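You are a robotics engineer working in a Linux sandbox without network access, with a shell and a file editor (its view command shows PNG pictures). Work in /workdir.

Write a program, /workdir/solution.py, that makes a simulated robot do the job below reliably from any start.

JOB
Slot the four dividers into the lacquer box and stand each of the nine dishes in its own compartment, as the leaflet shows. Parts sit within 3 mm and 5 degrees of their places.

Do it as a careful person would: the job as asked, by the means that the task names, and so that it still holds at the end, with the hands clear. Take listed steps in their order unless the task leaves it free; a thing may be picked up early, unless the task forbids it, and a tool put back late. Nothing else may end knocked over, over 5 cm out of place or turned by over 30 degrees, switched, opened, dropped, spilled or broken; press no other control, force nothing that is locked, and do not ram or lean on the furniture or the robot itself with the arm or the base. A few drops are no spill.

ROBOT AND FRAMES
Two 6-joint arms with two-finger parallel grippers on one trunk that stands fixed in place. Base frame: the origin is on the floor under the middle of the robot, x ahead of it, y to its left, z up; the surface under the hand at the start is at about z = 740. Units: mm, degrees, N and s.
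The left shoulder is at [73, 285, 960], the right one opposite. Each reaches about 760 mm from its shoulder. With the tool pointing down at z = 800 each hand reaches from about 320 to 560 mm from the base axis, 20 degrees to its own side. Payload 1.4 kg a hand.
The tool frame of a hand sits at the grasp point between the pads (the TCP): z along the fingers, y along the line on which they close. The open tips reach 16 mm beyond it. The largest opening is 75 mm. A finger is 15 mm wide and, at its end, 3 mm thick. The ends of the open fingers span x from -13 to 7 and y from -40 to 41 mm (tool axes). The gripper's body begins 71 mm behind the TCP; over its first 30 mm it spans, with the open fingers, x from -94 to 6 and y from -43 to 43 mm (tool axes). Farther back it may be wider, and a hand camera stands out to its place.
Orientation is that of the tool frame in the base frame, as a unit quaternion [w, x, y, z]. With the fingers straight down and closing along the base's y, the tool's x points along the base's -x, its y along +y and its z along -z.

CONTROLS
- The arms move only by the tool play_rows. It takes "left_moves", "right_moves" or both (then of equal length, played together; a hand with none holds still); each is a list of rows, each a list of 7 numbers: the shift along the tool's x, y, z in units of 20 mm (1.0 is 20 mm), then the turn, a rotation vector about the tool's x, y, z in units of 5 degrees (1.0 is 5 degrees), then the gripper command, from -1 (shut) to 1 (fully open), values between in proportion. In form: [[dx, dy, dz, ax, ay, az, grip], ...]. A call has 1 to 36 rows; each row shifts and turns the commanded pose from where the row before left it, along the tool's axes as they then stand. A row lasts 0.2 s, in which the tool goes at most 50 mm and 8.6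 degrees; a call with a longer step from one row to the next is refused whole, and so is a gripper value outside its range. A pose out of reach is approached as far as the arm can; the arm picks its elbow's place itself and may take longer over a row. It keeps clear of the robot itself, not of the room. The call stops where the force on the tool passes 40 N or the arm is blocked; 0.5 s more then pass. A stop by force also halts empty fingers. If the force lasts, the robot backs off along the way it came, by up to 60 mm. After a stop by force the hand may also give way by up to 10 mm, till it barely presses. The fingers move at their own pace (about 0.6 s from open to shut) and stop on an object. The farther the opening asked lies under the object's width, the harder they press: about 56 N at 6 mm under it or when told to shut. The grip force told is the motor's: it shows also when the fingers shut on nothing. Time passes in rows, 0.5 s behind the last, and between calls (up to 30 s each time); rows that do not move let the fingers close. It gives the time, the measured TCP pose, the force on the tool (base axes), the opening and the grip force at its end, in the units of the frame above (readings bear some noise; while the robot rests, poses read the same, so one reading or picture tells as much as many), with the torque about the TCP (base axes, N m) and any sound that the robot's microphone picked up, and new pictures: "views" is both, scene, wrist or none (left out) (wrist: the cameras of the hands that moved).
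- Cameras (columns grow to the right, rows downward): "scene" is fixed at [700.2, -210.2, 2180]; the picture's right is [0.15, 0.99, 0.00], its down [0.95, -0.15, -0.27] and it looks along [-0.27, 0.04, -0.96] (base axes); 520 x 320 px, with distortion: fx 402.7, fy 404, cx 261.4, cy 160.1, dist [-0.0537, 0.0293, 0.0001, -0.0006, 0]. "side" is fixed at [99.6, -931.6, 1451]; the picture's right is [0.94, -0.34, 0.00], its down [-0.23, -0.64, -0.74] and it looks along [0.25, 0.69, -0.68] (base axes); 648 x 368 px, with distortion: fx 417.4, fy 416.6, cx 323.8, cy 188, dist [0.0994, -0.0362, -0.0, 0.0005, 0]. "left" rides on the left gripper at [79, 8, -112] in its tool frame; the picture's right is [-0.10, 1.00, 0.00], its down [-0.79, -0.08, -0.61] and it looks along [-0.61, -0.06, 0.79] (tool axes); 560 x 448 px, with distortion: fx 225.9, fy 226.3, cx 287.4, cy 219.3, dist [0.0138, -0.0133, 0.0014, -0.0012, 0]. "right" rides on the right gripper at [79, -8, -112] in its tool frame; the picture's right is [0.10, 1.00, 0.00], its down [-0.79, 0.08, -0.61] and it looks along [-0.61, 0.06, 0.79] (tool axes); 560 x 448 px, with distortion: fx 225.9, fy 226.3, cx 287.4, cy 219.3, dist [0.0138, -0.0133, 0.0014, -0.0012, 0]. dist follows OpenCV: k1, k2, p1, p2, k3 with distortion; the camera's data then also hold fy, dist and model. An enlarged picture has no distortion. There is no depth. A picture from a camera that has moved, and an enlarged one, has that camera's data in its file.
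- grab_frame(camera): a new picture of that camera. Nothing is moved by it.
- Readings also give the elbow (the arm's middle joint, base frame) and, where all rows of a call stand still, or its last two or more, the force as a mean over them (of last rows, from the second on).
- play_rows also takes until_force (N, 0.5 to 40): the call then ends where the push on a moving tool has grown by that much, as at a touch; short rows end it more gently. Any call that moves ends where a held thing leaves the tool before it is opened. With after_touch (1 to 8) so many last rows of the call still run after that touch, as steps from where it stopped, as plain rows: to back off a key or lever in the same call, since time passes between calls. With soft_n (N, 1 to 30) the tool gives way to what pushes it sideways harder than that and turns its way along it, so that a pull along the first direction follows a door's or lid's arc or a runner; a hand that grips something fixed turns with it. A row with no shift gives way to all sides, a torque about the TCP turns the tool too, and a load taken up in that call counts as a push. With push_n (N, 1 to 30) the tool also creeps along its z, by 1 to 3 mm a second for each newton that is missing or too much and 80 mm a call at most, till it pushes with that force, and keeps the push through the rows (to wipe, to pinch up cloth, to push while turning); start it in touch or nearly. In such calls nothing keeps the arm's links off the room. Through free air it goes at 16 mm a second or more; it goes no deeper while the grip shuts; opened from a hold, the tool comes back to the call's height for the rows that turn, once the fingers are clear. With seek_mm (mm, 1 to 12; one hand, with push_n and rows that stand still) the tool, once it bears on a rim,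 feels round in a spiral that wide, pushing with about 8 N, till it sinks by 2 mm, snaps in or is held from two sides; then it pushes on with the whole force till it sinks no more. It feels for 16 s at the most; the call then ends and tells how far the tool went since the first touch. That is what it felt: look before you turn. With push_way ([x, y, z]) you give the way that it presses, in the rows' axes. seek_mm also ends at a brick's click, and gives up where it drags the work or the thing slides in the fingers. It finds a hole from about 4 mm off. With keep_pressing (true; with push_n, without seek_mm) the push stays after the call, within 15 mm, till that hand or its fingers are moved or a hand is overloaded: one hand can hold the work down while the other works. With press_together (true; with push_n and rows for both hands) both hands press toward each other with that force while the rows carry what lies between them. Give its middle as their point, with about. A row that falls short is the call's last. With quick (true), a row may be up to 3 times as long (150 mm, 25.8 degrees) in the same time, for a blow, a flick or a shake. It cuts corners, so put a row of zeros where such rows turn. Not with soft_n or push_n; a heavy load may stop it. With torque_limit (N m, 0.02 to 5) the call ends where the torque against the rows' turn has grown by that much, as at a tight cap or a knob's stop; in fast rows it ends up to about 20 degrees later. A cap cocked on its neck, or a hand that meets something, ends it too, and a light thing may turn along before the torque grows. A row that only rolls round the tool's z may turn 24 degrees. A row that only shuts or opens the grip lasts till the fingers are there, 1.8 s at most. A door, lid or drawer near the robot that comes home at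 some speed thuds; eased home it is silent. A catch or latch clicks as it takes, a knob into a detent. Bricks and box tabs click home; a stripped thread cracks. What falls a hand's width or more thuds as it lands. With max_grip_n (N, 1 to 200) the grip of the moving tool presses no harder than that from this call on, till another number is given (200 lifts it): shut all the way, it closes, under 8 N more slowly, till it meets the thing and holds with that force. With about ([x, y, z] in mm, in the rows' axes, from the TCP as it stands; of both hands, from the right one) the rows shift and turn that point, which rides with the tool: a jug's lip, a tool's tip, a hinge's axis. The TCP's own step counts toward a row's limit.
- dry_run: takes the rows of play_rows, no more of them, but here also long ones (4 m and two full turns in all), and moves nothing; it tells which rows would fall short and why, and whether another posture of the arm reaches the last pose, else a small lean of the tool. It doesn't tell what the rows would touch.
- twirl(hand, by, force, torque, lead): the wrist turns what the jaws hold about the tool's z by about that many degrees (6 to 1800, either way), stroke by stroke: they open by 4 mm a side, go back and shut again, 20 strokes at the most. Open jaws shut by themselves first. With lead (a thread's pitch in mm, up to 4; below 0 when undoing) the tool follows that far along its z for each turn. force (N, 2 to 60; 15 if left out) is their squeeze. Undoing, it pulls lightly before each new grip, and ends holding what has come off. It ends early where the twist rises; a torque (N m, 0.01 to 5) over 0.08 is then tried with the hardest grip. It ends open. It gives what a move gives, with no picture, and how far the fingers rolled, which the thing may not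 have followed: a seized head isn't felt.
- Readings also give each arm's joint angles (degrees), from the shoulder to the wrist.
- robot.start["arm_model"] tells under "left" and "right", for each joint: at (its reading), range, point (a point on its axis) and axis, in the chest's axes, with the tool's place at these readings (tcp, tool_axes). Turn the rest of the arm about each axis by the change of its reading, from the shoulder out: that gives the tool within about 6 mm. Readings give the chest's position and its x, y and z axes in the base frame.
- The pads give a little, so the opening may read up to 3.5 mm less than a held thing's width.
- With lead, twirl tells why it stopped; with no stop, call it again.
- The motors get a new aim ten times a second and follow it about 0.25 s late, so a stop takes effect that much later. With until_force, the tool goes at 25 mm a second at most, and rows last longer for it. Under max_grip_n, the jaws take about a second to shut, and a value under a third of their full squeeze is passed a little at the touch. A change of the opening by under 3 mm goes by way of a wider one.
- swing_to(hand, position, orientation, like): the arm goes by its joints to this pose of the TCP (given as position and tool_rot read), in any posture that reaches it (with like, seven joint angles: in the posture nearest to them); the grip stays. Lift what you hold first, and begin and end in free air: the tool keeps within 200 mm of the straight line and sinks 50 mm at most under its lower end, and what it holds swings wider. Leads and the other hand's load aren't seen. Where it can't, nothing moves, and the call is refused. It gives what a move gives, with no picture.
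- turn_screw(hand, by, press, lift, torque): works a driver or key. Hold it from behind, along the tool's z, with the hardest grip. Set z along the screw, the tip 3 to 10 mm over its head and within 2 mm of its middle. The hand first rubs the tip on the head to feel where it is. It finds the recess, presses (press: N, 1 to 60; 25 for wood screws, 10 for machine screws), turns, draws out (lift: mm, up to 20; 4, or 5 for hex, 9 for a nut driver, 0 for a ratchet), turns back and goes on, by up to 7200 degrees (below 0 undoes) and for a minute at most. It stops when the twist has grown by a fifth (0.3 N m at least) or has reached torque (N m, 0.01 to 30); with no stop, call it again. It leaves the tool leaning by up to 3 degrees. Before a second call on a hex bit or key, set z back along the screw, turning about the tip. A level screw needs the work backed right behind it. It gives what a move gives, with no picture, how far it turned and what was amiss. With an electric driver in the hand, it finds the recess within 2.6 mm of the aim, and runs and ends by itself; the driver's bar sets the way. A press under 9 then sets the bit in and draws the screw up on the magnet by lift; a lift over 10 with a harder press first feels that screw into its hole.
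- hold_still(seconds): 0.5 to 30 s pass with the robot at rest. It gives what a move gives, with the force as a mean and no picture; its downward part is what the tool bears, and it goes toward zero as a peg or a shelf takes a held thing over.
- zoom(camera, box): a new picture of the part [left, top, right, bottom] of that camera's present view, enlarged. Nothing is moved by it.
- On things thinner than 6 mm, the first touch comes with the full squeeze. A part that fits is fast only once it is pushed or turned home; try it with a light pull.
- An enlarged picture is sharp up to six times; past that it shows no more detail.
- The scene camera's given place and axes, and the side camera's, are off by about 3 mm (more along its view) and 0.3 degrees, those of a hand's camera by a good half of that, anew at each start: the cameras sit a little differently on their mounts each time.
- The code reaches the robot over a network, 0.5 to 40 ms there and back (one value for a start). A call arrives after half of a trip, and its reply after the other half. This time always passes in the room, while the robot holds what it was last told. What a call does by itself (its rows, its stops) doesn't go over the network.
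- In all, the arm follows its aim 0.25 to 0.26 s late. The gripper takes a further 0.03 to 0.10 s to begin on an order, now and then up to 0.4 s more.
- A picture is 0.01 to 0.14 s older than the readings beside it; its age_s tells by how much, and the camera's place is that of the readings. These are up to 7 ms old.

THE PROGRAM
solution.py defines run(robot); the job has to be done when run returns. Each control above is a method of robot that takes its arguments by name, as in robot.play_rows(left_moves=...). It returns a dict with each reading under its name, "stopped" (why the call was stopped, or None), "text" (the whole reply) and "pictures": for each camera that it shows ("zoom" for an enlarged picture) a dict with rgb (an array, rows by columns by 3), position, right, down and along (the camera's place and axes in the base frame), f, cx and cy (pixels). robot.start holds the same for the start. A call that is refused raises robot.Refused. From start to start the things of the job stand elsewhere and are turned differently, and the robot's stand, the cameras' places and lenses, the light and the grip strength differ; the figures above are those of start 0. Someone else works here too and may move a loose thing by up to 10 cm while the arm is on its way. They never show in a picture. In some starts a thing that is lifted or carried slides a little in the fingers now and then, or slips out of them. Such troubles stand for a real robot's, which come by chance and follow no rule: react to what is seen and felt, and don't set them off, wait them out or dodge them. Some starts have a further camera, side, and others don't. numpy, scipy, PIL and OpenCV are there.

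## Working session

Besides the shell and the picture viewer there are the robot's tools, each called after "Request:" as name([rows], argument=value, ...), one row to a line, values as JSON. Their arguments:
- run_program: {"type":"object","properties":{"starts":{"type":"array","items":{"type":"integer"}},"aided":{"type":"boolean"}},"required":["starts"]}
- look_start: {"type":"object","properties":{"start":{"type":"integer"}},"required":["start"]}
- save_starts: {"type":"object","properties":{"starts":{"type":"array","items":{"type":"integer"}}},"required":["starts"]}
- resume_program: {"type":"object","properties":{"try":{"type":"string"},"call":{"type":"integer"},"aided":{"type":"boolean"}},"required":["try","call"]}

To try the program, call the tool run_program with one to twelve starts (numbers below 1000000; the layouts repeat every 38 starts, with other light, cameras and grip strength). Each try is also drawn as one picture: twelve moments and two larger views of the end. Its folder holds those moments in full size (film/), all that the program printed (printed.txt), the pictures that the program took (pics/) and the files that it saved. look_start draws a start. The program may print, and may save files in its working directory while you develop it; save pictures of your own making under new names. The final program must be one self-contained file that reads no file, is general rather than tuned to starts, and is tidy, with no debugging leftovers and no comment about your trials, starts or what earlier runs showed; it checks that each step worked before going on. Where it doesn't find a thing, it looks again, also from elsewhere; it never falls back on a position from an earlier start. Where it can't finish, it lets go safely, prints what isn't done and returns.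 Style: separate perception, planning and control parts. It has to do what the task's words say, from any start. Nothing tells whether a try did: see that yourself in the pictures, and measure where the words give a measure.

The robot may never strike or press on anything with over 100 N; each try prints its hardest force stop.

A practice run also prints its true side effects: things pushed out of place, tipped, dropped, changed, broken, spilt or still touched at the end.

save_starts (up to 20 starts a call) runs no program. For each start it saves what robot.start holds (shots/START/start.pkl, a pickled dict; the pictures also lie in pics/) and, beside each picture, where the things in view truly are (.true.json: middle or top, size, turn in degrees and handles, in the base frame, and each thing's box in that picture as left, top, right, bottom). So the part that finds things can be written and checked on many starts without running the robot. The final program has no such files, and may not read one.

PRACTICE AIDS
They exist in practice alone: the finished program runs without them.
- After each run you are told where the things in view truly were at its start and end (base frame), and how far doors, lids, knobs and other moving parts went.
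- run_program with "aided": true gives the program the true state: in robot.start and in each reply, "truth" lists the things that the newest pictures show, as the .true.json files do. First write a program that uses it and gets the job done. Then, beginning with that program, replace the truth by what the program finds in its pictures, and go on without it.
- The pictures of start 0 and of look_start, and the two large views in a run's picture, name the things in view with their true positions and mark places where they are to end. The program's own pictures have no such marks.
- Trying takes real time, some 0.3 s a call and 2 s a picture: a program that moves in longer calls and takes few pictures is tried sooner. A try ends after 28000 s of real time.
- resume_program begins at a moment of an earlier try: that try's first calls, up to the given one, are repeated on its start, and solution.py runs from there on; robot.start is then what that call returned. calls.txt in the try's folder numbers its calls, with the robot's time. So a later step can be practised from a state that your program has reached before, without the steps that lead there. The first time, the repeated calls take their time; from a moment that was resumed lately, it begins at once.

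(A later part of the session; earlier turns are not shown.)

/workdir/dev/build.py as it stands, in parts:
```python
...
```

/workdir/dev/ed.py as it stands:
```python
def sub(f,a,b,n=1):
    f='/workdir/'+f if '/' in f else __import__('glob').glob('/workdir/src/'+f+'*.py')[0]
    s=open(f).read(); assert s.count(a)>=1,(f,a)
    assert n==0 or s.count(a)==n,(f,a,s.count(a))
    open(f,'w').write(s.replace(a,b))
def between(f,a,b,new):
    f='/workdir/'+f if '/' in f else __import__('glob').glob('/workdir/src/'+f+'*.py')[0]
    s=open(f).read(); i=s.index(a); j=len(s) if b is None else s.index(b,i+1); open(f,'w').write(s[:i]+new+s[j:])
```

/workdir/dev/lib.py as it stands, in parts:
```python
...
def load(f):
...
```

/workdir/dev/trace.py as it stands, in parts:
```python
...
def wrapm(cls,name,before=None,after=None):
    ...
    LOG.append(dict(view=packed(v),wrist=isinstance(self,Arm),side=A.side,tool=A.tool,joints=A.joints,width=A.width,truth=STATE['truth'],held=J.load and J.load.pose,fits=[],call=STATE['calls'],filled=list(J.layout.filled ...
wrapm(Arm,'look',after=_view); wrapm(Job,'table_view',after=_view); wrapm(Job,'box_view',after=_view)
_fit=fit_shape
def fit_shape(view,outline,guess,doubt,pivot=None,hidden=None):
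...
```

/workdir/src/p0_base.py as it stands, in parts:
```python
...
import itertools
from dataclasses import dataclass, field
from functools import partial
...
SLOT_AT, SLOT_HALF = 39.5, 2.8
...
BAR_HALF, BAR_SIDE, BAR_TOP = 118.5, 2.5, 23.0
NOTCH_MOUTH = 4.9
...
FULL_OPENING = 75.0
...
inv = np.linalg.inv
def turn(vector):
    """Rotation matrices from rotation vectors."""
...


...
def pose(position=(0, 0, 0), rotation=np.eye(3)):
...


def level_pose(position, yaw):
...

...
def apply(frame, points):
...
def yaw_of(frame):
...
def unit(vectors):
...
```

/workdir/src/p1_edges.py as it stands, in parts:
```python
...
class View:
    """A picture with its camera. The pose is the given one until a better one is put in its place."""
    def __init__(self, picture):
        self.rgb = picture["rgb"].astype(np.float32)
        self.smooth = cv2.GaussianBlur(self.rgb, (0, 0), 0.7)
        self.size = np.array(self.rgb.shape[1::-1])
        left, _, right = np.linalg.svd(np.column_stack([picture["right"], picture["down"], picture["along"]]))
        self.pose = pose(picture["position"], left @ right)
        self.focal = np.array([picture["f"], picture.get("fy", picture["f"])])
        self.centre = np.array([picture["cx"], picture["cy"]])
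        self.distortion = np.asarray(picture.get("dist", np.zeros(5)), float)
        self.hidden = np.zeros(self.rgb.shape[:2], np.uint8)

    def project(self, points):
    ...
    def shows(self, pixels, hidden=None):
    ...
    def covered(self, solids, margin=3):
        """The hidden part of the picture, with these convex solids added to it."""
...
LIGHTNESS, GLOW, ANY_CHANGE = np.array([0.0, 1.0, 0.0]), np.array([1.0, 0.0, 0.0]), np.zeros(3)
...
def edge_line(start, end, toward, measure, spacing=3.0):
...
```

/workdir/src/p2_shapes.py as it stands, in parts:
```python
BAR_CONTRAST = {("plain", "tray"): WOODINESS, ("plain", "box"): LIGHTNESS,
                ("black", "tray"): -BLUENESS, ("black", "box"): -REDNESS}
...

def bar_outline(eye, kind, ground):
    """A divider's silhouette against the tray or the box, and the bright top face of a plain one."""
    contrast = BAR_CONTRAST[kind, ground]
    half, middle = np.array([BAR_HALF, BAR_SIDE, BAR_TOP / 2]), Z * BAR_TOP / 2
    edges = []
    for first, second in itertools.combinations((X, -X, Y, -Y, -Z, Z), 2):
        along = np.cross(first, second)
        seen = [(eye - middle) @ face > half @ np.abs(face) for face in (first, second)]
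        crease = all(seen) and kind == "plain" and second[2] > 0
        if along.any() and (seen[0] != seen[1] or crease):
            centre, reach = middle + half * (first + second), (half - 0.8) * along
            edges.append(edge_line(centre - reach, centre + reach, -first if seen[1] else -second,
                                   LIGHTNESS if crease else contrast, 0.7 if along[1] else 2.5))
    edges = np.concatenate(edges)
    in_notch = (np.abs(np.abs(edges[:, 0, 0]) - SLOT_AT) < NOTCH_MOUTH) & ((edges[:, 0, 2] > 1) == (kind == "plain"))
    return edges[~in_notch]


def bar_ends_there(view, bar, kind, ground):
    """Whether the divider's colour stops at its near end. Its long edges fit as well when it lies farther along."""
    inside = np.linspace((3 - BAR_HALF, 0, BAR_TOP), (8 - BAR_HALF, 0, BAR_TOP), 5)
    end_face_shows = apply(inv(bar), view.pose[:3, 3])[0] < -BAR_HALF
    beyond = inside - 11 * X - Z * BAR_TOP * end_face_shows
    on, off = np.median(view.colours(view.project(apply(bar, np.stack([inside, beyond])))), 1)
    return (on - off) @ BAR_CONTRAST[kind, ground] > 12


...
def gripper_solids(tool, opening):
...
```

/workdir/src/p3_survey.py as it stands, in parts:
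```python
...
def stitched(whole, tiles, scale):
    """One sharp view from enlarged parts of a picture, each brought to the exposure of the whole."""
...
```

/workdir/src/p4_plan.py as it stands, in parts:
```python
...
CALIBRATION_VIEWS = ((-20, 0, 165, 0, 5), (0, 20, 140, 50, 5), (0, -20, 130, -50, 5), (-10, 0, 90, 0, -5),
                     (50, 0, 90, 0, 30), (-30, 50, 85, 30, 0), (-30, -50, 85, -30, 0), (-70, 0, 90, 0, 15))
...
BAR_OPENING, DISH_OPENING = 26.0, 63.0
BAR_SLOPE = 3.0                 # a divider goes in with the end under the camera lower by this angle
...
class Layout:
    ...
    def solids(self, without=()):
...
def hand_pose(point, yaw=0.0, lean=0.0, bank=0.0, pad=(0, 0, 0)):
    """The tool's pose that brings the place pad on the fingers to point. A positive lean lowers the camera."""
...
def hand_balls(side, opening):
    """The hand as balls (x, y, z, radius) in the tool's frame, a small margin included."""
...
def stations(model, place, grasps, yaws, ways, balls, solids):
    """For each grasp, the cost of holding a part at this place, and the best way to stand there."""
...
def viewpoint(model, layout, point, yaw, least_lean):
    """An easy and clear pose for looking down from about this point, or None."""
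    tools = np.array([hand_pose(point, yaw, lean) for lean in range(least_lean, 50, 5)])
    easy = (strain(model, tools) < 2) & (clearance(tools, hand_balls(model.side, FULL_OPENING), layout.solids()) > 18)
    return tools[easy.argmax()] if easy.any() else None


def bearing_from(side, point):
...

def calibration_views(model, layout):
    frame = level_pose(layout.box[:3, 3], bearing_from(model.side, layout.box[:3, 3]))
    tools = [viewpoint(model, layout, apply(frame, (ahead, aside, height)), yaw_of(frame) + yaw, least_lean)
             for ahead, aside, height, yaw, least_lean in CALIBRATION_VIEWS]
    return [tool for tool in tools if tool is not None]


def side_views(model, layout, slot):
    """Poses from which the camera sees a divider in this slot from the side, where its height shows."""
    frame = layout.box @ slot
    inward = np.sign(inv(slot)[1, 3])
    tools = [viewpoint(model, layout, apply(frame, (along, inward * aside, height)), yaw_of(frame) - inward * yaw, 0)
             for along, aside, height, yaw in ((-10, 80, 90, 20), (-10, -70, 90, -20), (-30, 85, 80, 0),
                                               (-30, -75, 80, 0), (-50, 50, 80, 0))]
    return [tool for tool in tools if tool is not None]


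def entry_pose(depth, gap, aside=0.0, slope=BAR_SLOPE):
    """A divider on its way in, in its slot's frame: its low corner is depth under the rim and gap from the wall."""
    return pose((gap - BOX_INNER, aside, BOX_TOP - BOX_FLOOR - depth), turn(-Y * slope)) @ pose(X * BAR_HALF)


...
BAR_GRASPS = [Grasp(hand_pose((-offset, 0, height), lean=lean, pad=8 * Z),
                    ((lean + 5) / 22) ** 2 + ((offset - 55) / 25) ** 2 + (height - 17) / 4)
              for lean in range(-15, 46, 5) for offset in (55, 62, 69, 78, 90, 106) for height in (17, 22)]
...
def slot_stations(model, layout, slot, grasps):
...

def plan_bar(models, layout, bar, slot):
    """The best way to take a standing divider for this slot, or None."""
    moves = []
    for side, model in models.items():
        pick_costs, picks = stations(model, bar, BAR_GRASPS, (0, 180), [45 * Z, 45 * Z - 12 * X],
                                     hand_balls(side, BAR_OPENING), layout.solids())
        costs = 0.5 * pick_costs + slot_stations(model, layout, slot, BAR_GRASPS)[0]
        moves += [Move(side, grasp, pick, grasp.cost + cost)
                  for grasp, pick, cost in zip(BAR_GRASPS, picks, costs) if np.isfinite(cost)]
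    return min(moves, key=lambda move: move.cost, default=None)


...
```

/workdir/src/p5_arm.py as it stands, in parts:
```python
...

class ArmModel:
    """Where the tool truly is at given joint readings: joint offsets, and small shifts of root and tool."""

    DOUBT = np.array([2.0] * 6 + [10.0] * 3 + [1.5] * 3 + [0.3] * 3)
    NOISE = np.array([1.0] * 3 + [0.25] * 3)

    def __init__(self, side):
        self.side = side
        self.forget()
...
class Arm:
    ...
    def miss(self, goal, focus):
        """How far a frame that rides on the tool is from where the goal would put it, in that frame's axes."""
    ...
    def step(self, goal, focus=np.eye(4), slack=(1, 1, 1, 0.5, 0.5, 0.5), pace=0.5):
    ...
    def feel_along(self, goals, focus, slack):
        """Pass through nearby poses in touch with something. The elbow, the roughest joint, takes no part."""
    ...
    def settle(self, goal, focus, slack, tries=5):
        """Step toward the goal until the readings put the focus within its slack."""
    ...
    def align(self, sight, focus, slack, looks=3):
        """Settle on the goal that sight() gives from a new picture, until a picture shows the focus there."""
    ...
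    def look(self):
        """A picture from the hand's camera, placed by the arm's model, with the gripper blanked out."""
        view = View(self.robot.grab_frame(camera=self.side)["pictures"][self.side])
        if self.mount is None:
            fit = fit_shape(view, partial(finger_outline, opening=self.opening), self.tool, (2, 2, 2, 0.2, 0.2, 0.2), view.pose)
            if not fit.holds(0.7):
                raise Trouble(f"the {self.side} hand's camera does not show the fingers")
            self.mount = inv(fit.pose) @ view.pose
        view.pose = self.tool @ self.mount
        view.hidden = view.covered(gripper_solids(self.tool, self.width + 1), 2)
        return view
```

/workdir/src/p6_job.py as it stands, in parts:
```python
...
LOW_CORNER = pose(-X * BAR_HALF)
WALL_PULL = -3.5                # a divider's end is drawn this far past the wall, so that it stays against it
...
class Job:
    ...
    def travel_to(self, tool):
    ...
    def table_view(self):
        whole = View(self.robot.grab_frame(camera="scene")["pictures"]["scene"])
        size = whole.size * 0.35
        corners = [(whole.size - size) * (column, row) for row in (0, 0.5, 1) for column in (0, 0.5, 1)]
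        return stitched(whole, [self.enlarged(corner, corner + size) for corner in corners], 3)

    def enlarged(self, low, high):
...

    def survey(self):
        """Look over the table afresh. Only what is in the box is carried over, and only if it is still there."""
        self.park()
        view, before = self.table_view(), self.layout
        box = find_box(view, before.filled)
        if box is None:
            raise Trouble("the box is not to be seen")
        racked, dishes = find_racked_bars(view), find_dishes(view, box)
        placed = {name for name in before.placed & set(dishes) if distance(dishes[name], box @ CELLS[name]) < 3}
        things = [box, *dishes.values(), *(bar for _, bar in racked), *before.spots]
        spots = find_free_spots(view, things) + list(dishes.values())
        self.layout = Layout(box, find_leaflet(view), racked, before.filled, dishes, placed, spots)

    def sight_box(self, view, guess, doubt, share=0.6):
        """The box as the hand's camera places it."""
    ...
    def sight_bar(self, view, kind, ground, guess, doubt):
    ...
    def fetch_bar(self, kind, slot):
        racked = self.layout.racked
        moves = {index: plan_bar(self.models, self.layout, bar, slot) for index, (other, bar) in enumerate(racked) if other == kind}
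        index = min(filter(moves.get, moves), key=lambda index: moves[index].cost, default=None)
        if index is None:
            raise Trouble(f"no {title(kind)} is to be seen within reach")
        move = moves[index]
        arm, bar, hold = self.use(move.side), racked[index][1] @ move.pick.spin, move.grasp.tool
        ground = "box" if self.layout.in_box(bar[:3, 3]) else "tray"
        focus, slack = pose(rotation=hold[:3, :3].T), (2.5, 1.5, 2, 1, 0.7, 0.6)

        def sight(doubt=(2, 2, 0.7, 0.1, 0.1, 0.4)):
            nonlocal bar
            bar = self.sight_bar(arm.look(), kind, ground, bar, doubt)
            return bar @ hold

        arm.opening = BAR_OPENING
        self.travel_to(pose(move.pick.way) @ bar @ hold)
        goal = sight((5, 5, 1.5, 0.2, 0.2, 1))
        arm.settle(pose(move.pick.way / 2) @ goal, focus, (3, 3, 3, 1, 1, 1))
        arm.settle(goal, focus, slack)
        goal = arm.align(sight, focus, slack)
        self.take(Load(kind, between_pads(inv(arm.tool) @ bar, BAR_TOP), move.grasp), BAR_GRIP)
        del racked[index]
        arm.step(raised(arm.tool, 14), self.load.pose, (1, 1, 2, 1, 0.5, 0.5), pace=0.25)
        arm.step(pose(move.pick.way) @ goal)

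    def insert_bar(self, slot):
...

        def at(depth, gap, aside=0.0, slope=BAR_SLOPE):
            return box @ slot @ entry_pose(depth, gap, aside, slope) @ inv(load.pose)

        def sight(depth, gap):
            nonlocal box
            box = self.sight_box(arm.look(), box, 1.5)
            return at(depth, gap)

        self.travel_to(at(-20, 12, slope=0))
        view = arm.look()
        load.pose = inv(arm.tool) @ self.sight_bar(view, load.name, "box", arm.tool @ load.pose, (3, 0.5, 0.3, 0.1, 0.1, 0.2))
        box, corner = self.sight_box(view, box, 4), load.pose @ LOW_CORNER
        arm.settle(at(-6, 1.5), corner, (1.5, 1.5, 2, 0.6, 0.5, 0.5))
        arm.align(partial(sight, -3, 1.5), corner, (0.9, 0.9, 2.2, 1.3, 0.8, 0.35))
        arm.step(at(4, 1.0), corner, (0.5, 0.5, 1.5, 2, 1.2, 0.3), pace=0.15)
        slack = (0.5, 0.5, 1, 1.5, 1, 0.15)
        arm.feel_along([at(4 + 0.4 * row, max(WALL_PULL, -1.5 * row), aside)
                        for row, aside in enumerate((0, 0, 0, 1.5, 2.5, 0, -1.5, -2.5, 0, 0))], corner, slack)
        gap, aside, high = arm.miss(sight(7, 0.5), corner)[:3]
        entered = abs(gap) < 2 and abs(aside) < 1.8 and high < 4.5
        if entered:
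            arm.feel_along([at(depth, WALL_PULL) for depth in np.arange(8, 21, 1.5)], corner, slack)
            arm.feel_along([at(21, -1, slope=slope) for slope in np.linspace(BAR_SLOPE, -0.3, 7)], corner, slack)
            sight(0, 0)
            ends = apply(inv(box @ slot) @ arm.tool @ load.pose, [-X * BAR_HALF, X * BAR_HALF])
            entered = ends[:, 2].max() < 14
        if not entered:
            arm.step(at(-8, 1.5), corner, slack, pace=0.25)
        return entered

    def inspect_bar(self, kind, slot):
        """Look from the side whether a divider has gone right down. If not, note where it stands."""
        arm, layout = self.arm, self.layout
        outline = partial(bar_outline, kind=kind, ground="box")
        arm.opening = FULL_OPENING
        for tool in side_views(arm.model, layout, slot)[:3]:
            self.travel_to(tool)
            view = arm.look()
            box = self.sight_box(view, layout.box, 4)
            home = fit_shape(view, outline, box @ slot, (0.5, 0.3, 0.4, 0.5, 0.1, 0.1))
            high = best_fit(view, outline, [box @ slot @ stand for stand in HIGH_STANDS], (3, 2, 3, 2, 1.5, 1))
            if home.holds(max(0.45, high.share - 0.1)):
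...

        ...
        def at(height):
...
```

View /workdir/dev/a.png

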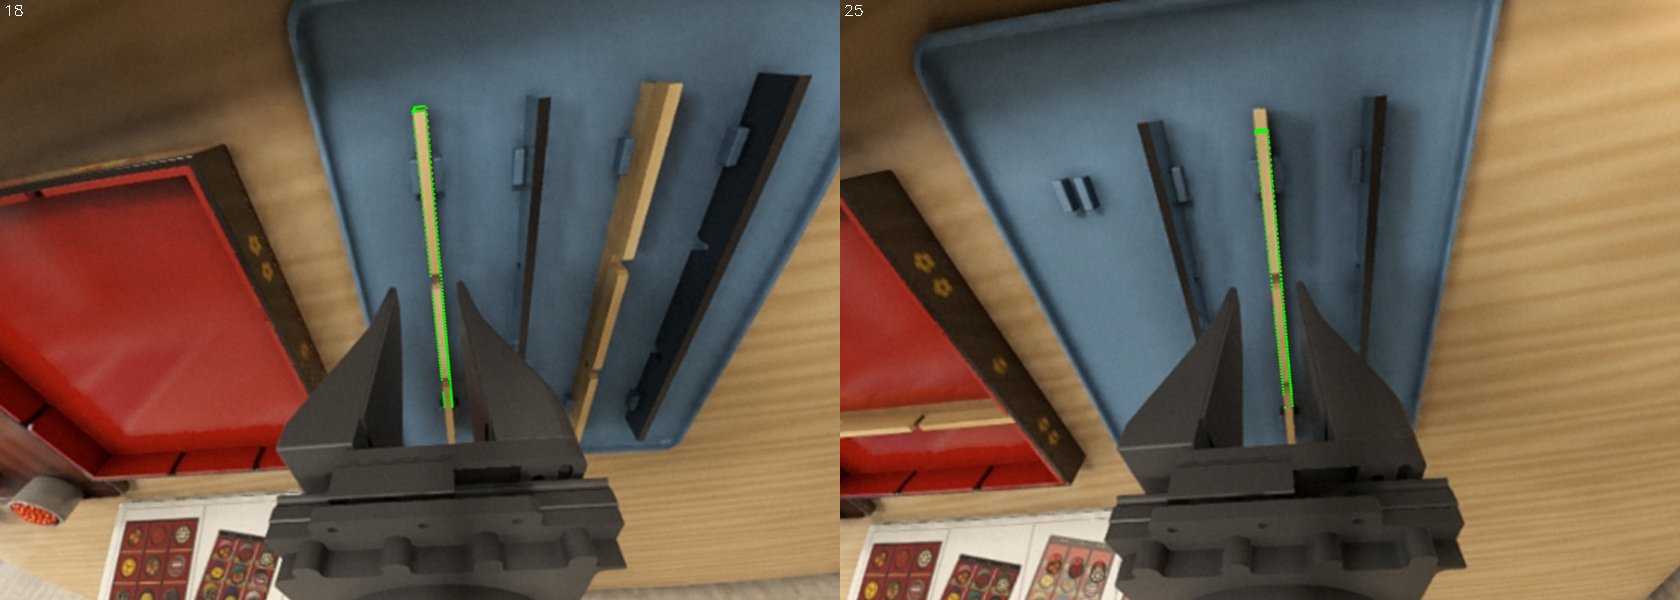

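```bash
cd /workdir/dev; cp -r ../src /workdir/dev/src_020
cat > e1.py <<'E'
from ed import *
between('p2','def bar_outline','def bar_ends_there','''def bar_outline(eye, kind, ground):
    """A divider's silhouette against the tray or the box, and the edges of its top face.

    Black lacquer mirrors the ground where it is seen at a grazing angle, and is as dark as its top where it is not.
    """
    contrast = BAR_CONTRAST[kind, ground]
    half, middle = np.array([BAR_HALF, BAR_SIDE, BAR_TOP / 2]), Z * BAR_TOP / 2
    edges = []
    for first, second in itertools.combinations((X, -X, Y, -Y, -Z, Z), 2):
        along = np.cross(first, second)
        seen = [(eye - middle) @ face > half @ np.abs(face) for face in (first, second)]
        crease = all(seen) and second[2] > 0
        if along.any() and (seen[0] != seen[1] or crease):
            centre, reach = middle + half * (first + second), (half - 0.8) * along
            line = edge_line(centre - reach, centre + reach, -first if seen[1] else -second,
                             ANY_CHANGE if crease else contrast, np.abs(along) @ (2.5, 0.4, 1.5))
            facing = unit(eye - line[:, 0]) @ (first if seen[0] else second)
            edges.append(line if kind == "plain" else line[facing < 0.35 if crease else facing > 0.15])
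    edges = np.concatenate(edges)
    in_notch = (np.abs(np.abs(edges[:, 0, 0]) - SLOT_AT) < NOTCH_MOUTH) & ((edges[:, 0, 2] > 1) == (kind == "plain"))
    return edges[~in_notch]


''')
sub('p1','''        self.pose = pose(picture["position"], left @ right)''','''        self.pose = self.given = pose(picture["position"], left @ right)''')
between('p4','def calibration_views','def entry_pose','''def calibration_views(model, layout):
    """Poses for looking at the box, each chosen with the model as it has been learnt by then."""
    frame = level_pose(layout.box[:3, 3], bearing_from(model.side, layout.box[:3, 3]))
    tools = (viewpoint(model, layout, apply(frame, (ahead, aside, height)), yaw_of(frame) + yaw, least_lean)
             for ahead, aside, height, yaw, least_lean in CALIBRATION_VIEWS)
    return (tool for tool in tools if tool is not None)


def side_views(model, layout, bar):
    """Poses from which the camera sees this divider whole and from the side, where its height shows."""
    inward = np.copysign(1, (inv(bar) @ layout.box)[1, 3])
    tools = [viewpoint(model, layout, apply(bar, (along, inward * aside, height)), yaw_of(bar) - inward * yaw, -10)
             for along, aside, height, yaw in ((-10, 80, 90, 20), (-10, -70, 90, -20), (-30, 85, 80, 0),
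                                               (-30, -75, 80, 0), (-50, 50, 80, 0))]
    return [tool for tool in tools if tool is not None]


''')
sub('p4','''    tools = np.array([hand_pose(point, yaw, lean) for lean in range(least_lean, 50, 5)])''','''    tools = np.array([hand_pose(point, yaw, lean) for lean in sorted(range(least_lean, 50, 5), key=abs)])''')
sub('p5','''        view.hidden = view.covered(gripper_solids(self.tool, self.width + 1), 2)
        return view''','''        view.hidden = view.covered(gripper_solids(self.tool, self.width + 1), 2)
        return view

    def look_closer(self, view, points):
        """The part of a view from the present posture that shows these points, enlarged."""
        pixels = view.project(points)
        size = view.size * np.clip(((np.ptp(pixels, axis=0) + 12) / view.size).max(), 1 / 6, 1)
        close = enlarged(self.robot, self.side, np.clip((pixels.max(0) + pixels.min(0) - size) / 2, 0, view.size - size), size)
        close.pose = view.pose @ inv(view.given) @ close.given
        close.hidden = close.covered(gripper_solids(self.tool, self.width + 1), 6)
        return close''')
sub('p5','''class ArmModel:''','''def enlarged(robot, camera, corner, size):
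    return View(robot.zoom(camera=camera, box=[int(edge) for edge in (*corner, *(corner + size))])["pictures"]["zoom"])


class ArmModel:''')
between('p6','        return stitched(whole','    def survey','''        return stitched(whole, [enlarged(self.robot, "scene", corner, size) for corner in corners], 3)

''')
between('p6','''        def sight(doubt=(2, 2, 0.7, 0.1, 0.1, 0.4)):''','''        arm.settle(pose(move.pick.way / 2)''','''        def sight(doubt=(2, 2, 0.05, 0.01, 0.01, 0.4)):
            nonlocal bar
            bar = self.sight_bar(arm.look(), kind, ground, bar, doubt)
            return bar @ hold

        for tool in side_views(arm.model, self.layout, bar)[:1]:
            arm.opening = FULL_OPENING
            self.travel_to(tool)
            sight((7, 7, 3, 0.1, 0.3, 1))
        arm.opening = BAR_OPENING
        self.travel_to(pose(move.pick.way) @ bar @ hold)
        goal = sight((3, 3, 0.05, 0.01, 0.01, 0.6))
''')
sub('p6','''        moves = {index: plan_bar(self.models, self.layout, bar, slot) for index, (other, bar) in enumerate(racked) if other == kind}''',
'''        moves = {index: plan_bar(self.models, self.layout, index, slot) for index, (other, _) in enumerate(racked) if other == kind}''')
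between('p4','def plan_bar','        moves += [Move','''def plan_bar(models, layout, index, slot):
    """The best way to take one of the standing dividers for this slot, or None."""
    moves, bar = [], layout.racked[index][1]
    afterwards = replace(layout, racked=layout.racked[:index] + layout.racked[index + 1:])
    for side, model in models.items():
        pick_costs, picks = stations(model, bar, BAR_GRASPS, (0, 180), [45 * Z, 45 * Z - 12 * X],
                                     hand_balls(side, BAR_OPENING), layout.solids())
        costs = 0.5 * pick_costs + slot_stations(model, afterwards, slot, BAR_GRASPS)[0]
''')
sub('p0','from dataclasses import dataclass, field','from dataclasses import dataclass, field, replace')
between('p6','''        self.travel_to(at(-20, 12, slope=0))''','''    def inspect_bar''','''        self.travel_to(at(-20, 12, slope=0))
        view = arm.look()
        bar = self.sight_bar(view, load.name, "box", arm.tool @ load.pose, (3, 0.5, 0.01, 0.01, 0.01, 0.01))
        close = arm.look_closer(view, [apply(bar, -X * BAR_HALF), apply(bar, (-BAR_HALF, 0, BAR_TOP)), arm.tool[:3, 3]])
        fit_shape(close, partial(bar_outline, kind=load.name, ground="box"), bar, (2, 0.5, 2, 0.01, 1.5, 0.1), pose(arm.tool[:3, 3], bar[:3, :3]))
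        load.pose = inv(arm.tool) @ bar
        box, corner = self.sight_box(view, box, 4), load.pose @ LOW_CORNER
        arm.settle(at(-7, 1.5), corner, (1.5, 1.5, 2, 0.6, 0.5, 0.5))
        arm.align(partial(sight, -4, 1.5), corner, (0.9, 0.9, 2.2, 1.3, 0.8, 0.35))
        arm.step(at(6, 1.0), corner, (0.5, 0.5, 1.5, 2, 1.2, 0.3), pace=0.15)
        slack = (0.5, 0.5, 1, 1.5, 1, 0.15)
        arm.feel_along([at(6 + 0.4 * row, max(WALL_PULL, -1.5 * row), aside)
                        for row, aside in enumerate((0, 0, 0, 1.5, 2.5, 0, -1.5, -2.5, 0, 0))], corner, slack)
        gap, aside, high = arm.miss(sight(9, 0.5), corner)[:3]
        entered = abs(gap) < 2.5 and abs(aside) < 2 and high < 5
        print("   ENTER", gap.round(1), aside.round(1), high.round(1))
        if entered:
            arm.feel_along([at(11 + row, WALL_PULL, swing=swing)
                            for row, swing in enumerate((0, 0, 0, 0, 0.4, 0.8, 0, -0.4, -0.8, 0))], corner, slack)
            arm.feel_along([at(21, -1, slope=slope) for slope in np.linspace(BAR_SLOPE, -0.3, 7)], corner, slack)
            sight(0, 0)
            ends = apply(inv(box @ slot) @ arm.tool @ load.pose, [-X * BAR_HALF, X * BAR_HALF])
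            print("   ENDS", ends[:, 2].round(1))
            entered = ends[:, 2].max() < 14
        if not entered:
            arm.step(at(-8, 1.5), corner, slack, pace=0.25)
        return entered

''')
sub('p6','''        def at(depth, gap, aside=0.0, slope=BAR_SLOPE):
            return box @ slot @ entry_pose(depth, gap, aside, slope) @ inv(load.pose)''','''        def at(depth, gap, aside=0.0, slope=BAR_SLOPE, swing=0.0):
            return box @ slot @ entry_pose(depth, gap, aside, slope, swing) @ inv(load.pose)''')
sub('p4','''def entry_pose(depth, gap, aside=0.0, slope=BAR_SLOPE):''','''def entry_pose(depth, gap, aside, slope, swing):''')
sub('p4','''turn(-Y * slope)) @ pose(X * BAR_HALF)''','''turn((0, -slope, swing))) @ pose(X * BAR_HALF)''')
sub('dev/trace.py',"wrapm(Arm,'look',after=_view);","wrapm(Arm,'look',after=_view); wrapm(Arm,'look_closer',after=_view);")
E
python3 e1.py; cat > bars.py <<'E'
_undone=Job.undone
Job.undone=lambda s:[n for n in _undone(s) if 'divider' in n]
_next=Job.next_step
Job.next_step=lambda s:_next(s) if len(s.layout.filled)<4 else None
E
python3 t22.py 020 | grep ^black; python3 build.py trace bars
```

```text
black [-1.44  0.3   2.29] 100#39 ['0.70', '0.86', '0.87'] 1.00 dz -1.2 slip 0.2 [-79.   7.  82.]
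black [-0.61  0.43  0.63] 100#47 ['0.78', '0.68', '0.70'] 0.88 dz -1.3 slip 5.1 [-35.  -9. 128.]
black [-0.85 -0.72  2.2 ] 100#55 ['0.97', '1.00'] 1.00 dz -1.5 slip 0.2 [-50.   7. 123.]
black [0.36 0.03 1.04] 39#40 ['0.98', '1.00', '0.99'] 1.00 dz -1.0 slip 0.1 [-39.   7. 129.]
black [ 0.92 -0.4  -0.03] 39#53 ['0.98', '1.00'] 0.85! dz -1.2 slip 0.5 [-39.   7. 129.]
black [-0.16 -1.2   1.87] 44#77 ['0.93', '0.99', '0.97'] 1.00 dz -2.2 slip 1.1 [-40.   8. 128.]
black [0.71 0.35 5.41] 44#85 ['0.92', '1.00'] 0.86 dz -1.9 slip 1.0 [-31.   8. 129.]
black [ 0.87 -0.19  4.56] 56#35 ['0.97', '1.00'] 0.84 dz -1.4 slip 0.3 [-39.   9. 129.]
black [ 0.07 -0.24  0.78] 56#170 ['0.94', '0.91'] 0.81! dz -1.1 slip -0.1 [-32.   8. 128.]
black [ 0.14 -0.34  2.14] 60#38 ['0.89', '0.98'] 1.00 dz -0.2 slip -0.3 [-65.   7. 102.]
black [0.31 0.3  1.53] 60#46 ['0.86', '0.94'] 1.00 dz -1.6 slip -0.5 [-48.   7. 120.]
black [ 0.06 -1.28  1.91] 65#36 ['0.98', '0.99'] 1.00 dz -1.6 slip 0.2 [-32.   8. 129.]
black [ 0.29  0.09 -0.33] 66#36 ['0.96', '0.99', '0.98'] 1.00 dz -1.2 slip 0.2 [-40.   6. 126.]
black [0.54 0.68 0.45] 66#45 ['0.98', '0.98'] 1.00 dz -0.8 slip -0.1 [-36.   6. 128.]
black [ 0.08 -0.02  0.32] 70#37 ['0.98', '0.99', '0.98'] 1.00 dz -1.8 slip 0.2 [-47.   7. 122.]
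black [ 1.24 -0.41 -0.58] 70#47 ['0.97', '0.99', '0.95'] 1.00 dz -2.3 slip -0.3 [-39.   7. 130.]
black [-4.08 -1.04 -1.7 ] 73#35 ['0.94', '1.00', '0.99'] 0.91! dz -2.5 slip -4.8 [ 12.   7. 154.]
black [ 0.79 -0.31 -0.79] 88#36 ['0.97', '0.98'] 1.00 dz -1.8 slip 0.1 [-38.   9. 130.]
black [ 0.42 -0.49 -0.17] 88#53 ['0.97', '1.00', '1.00'] 1.00 dz -1.5 slip 0.2 [-40.   9. 129.]
black [-0.02 -0.24  1.13] [1.15 0.54 1.72]
```

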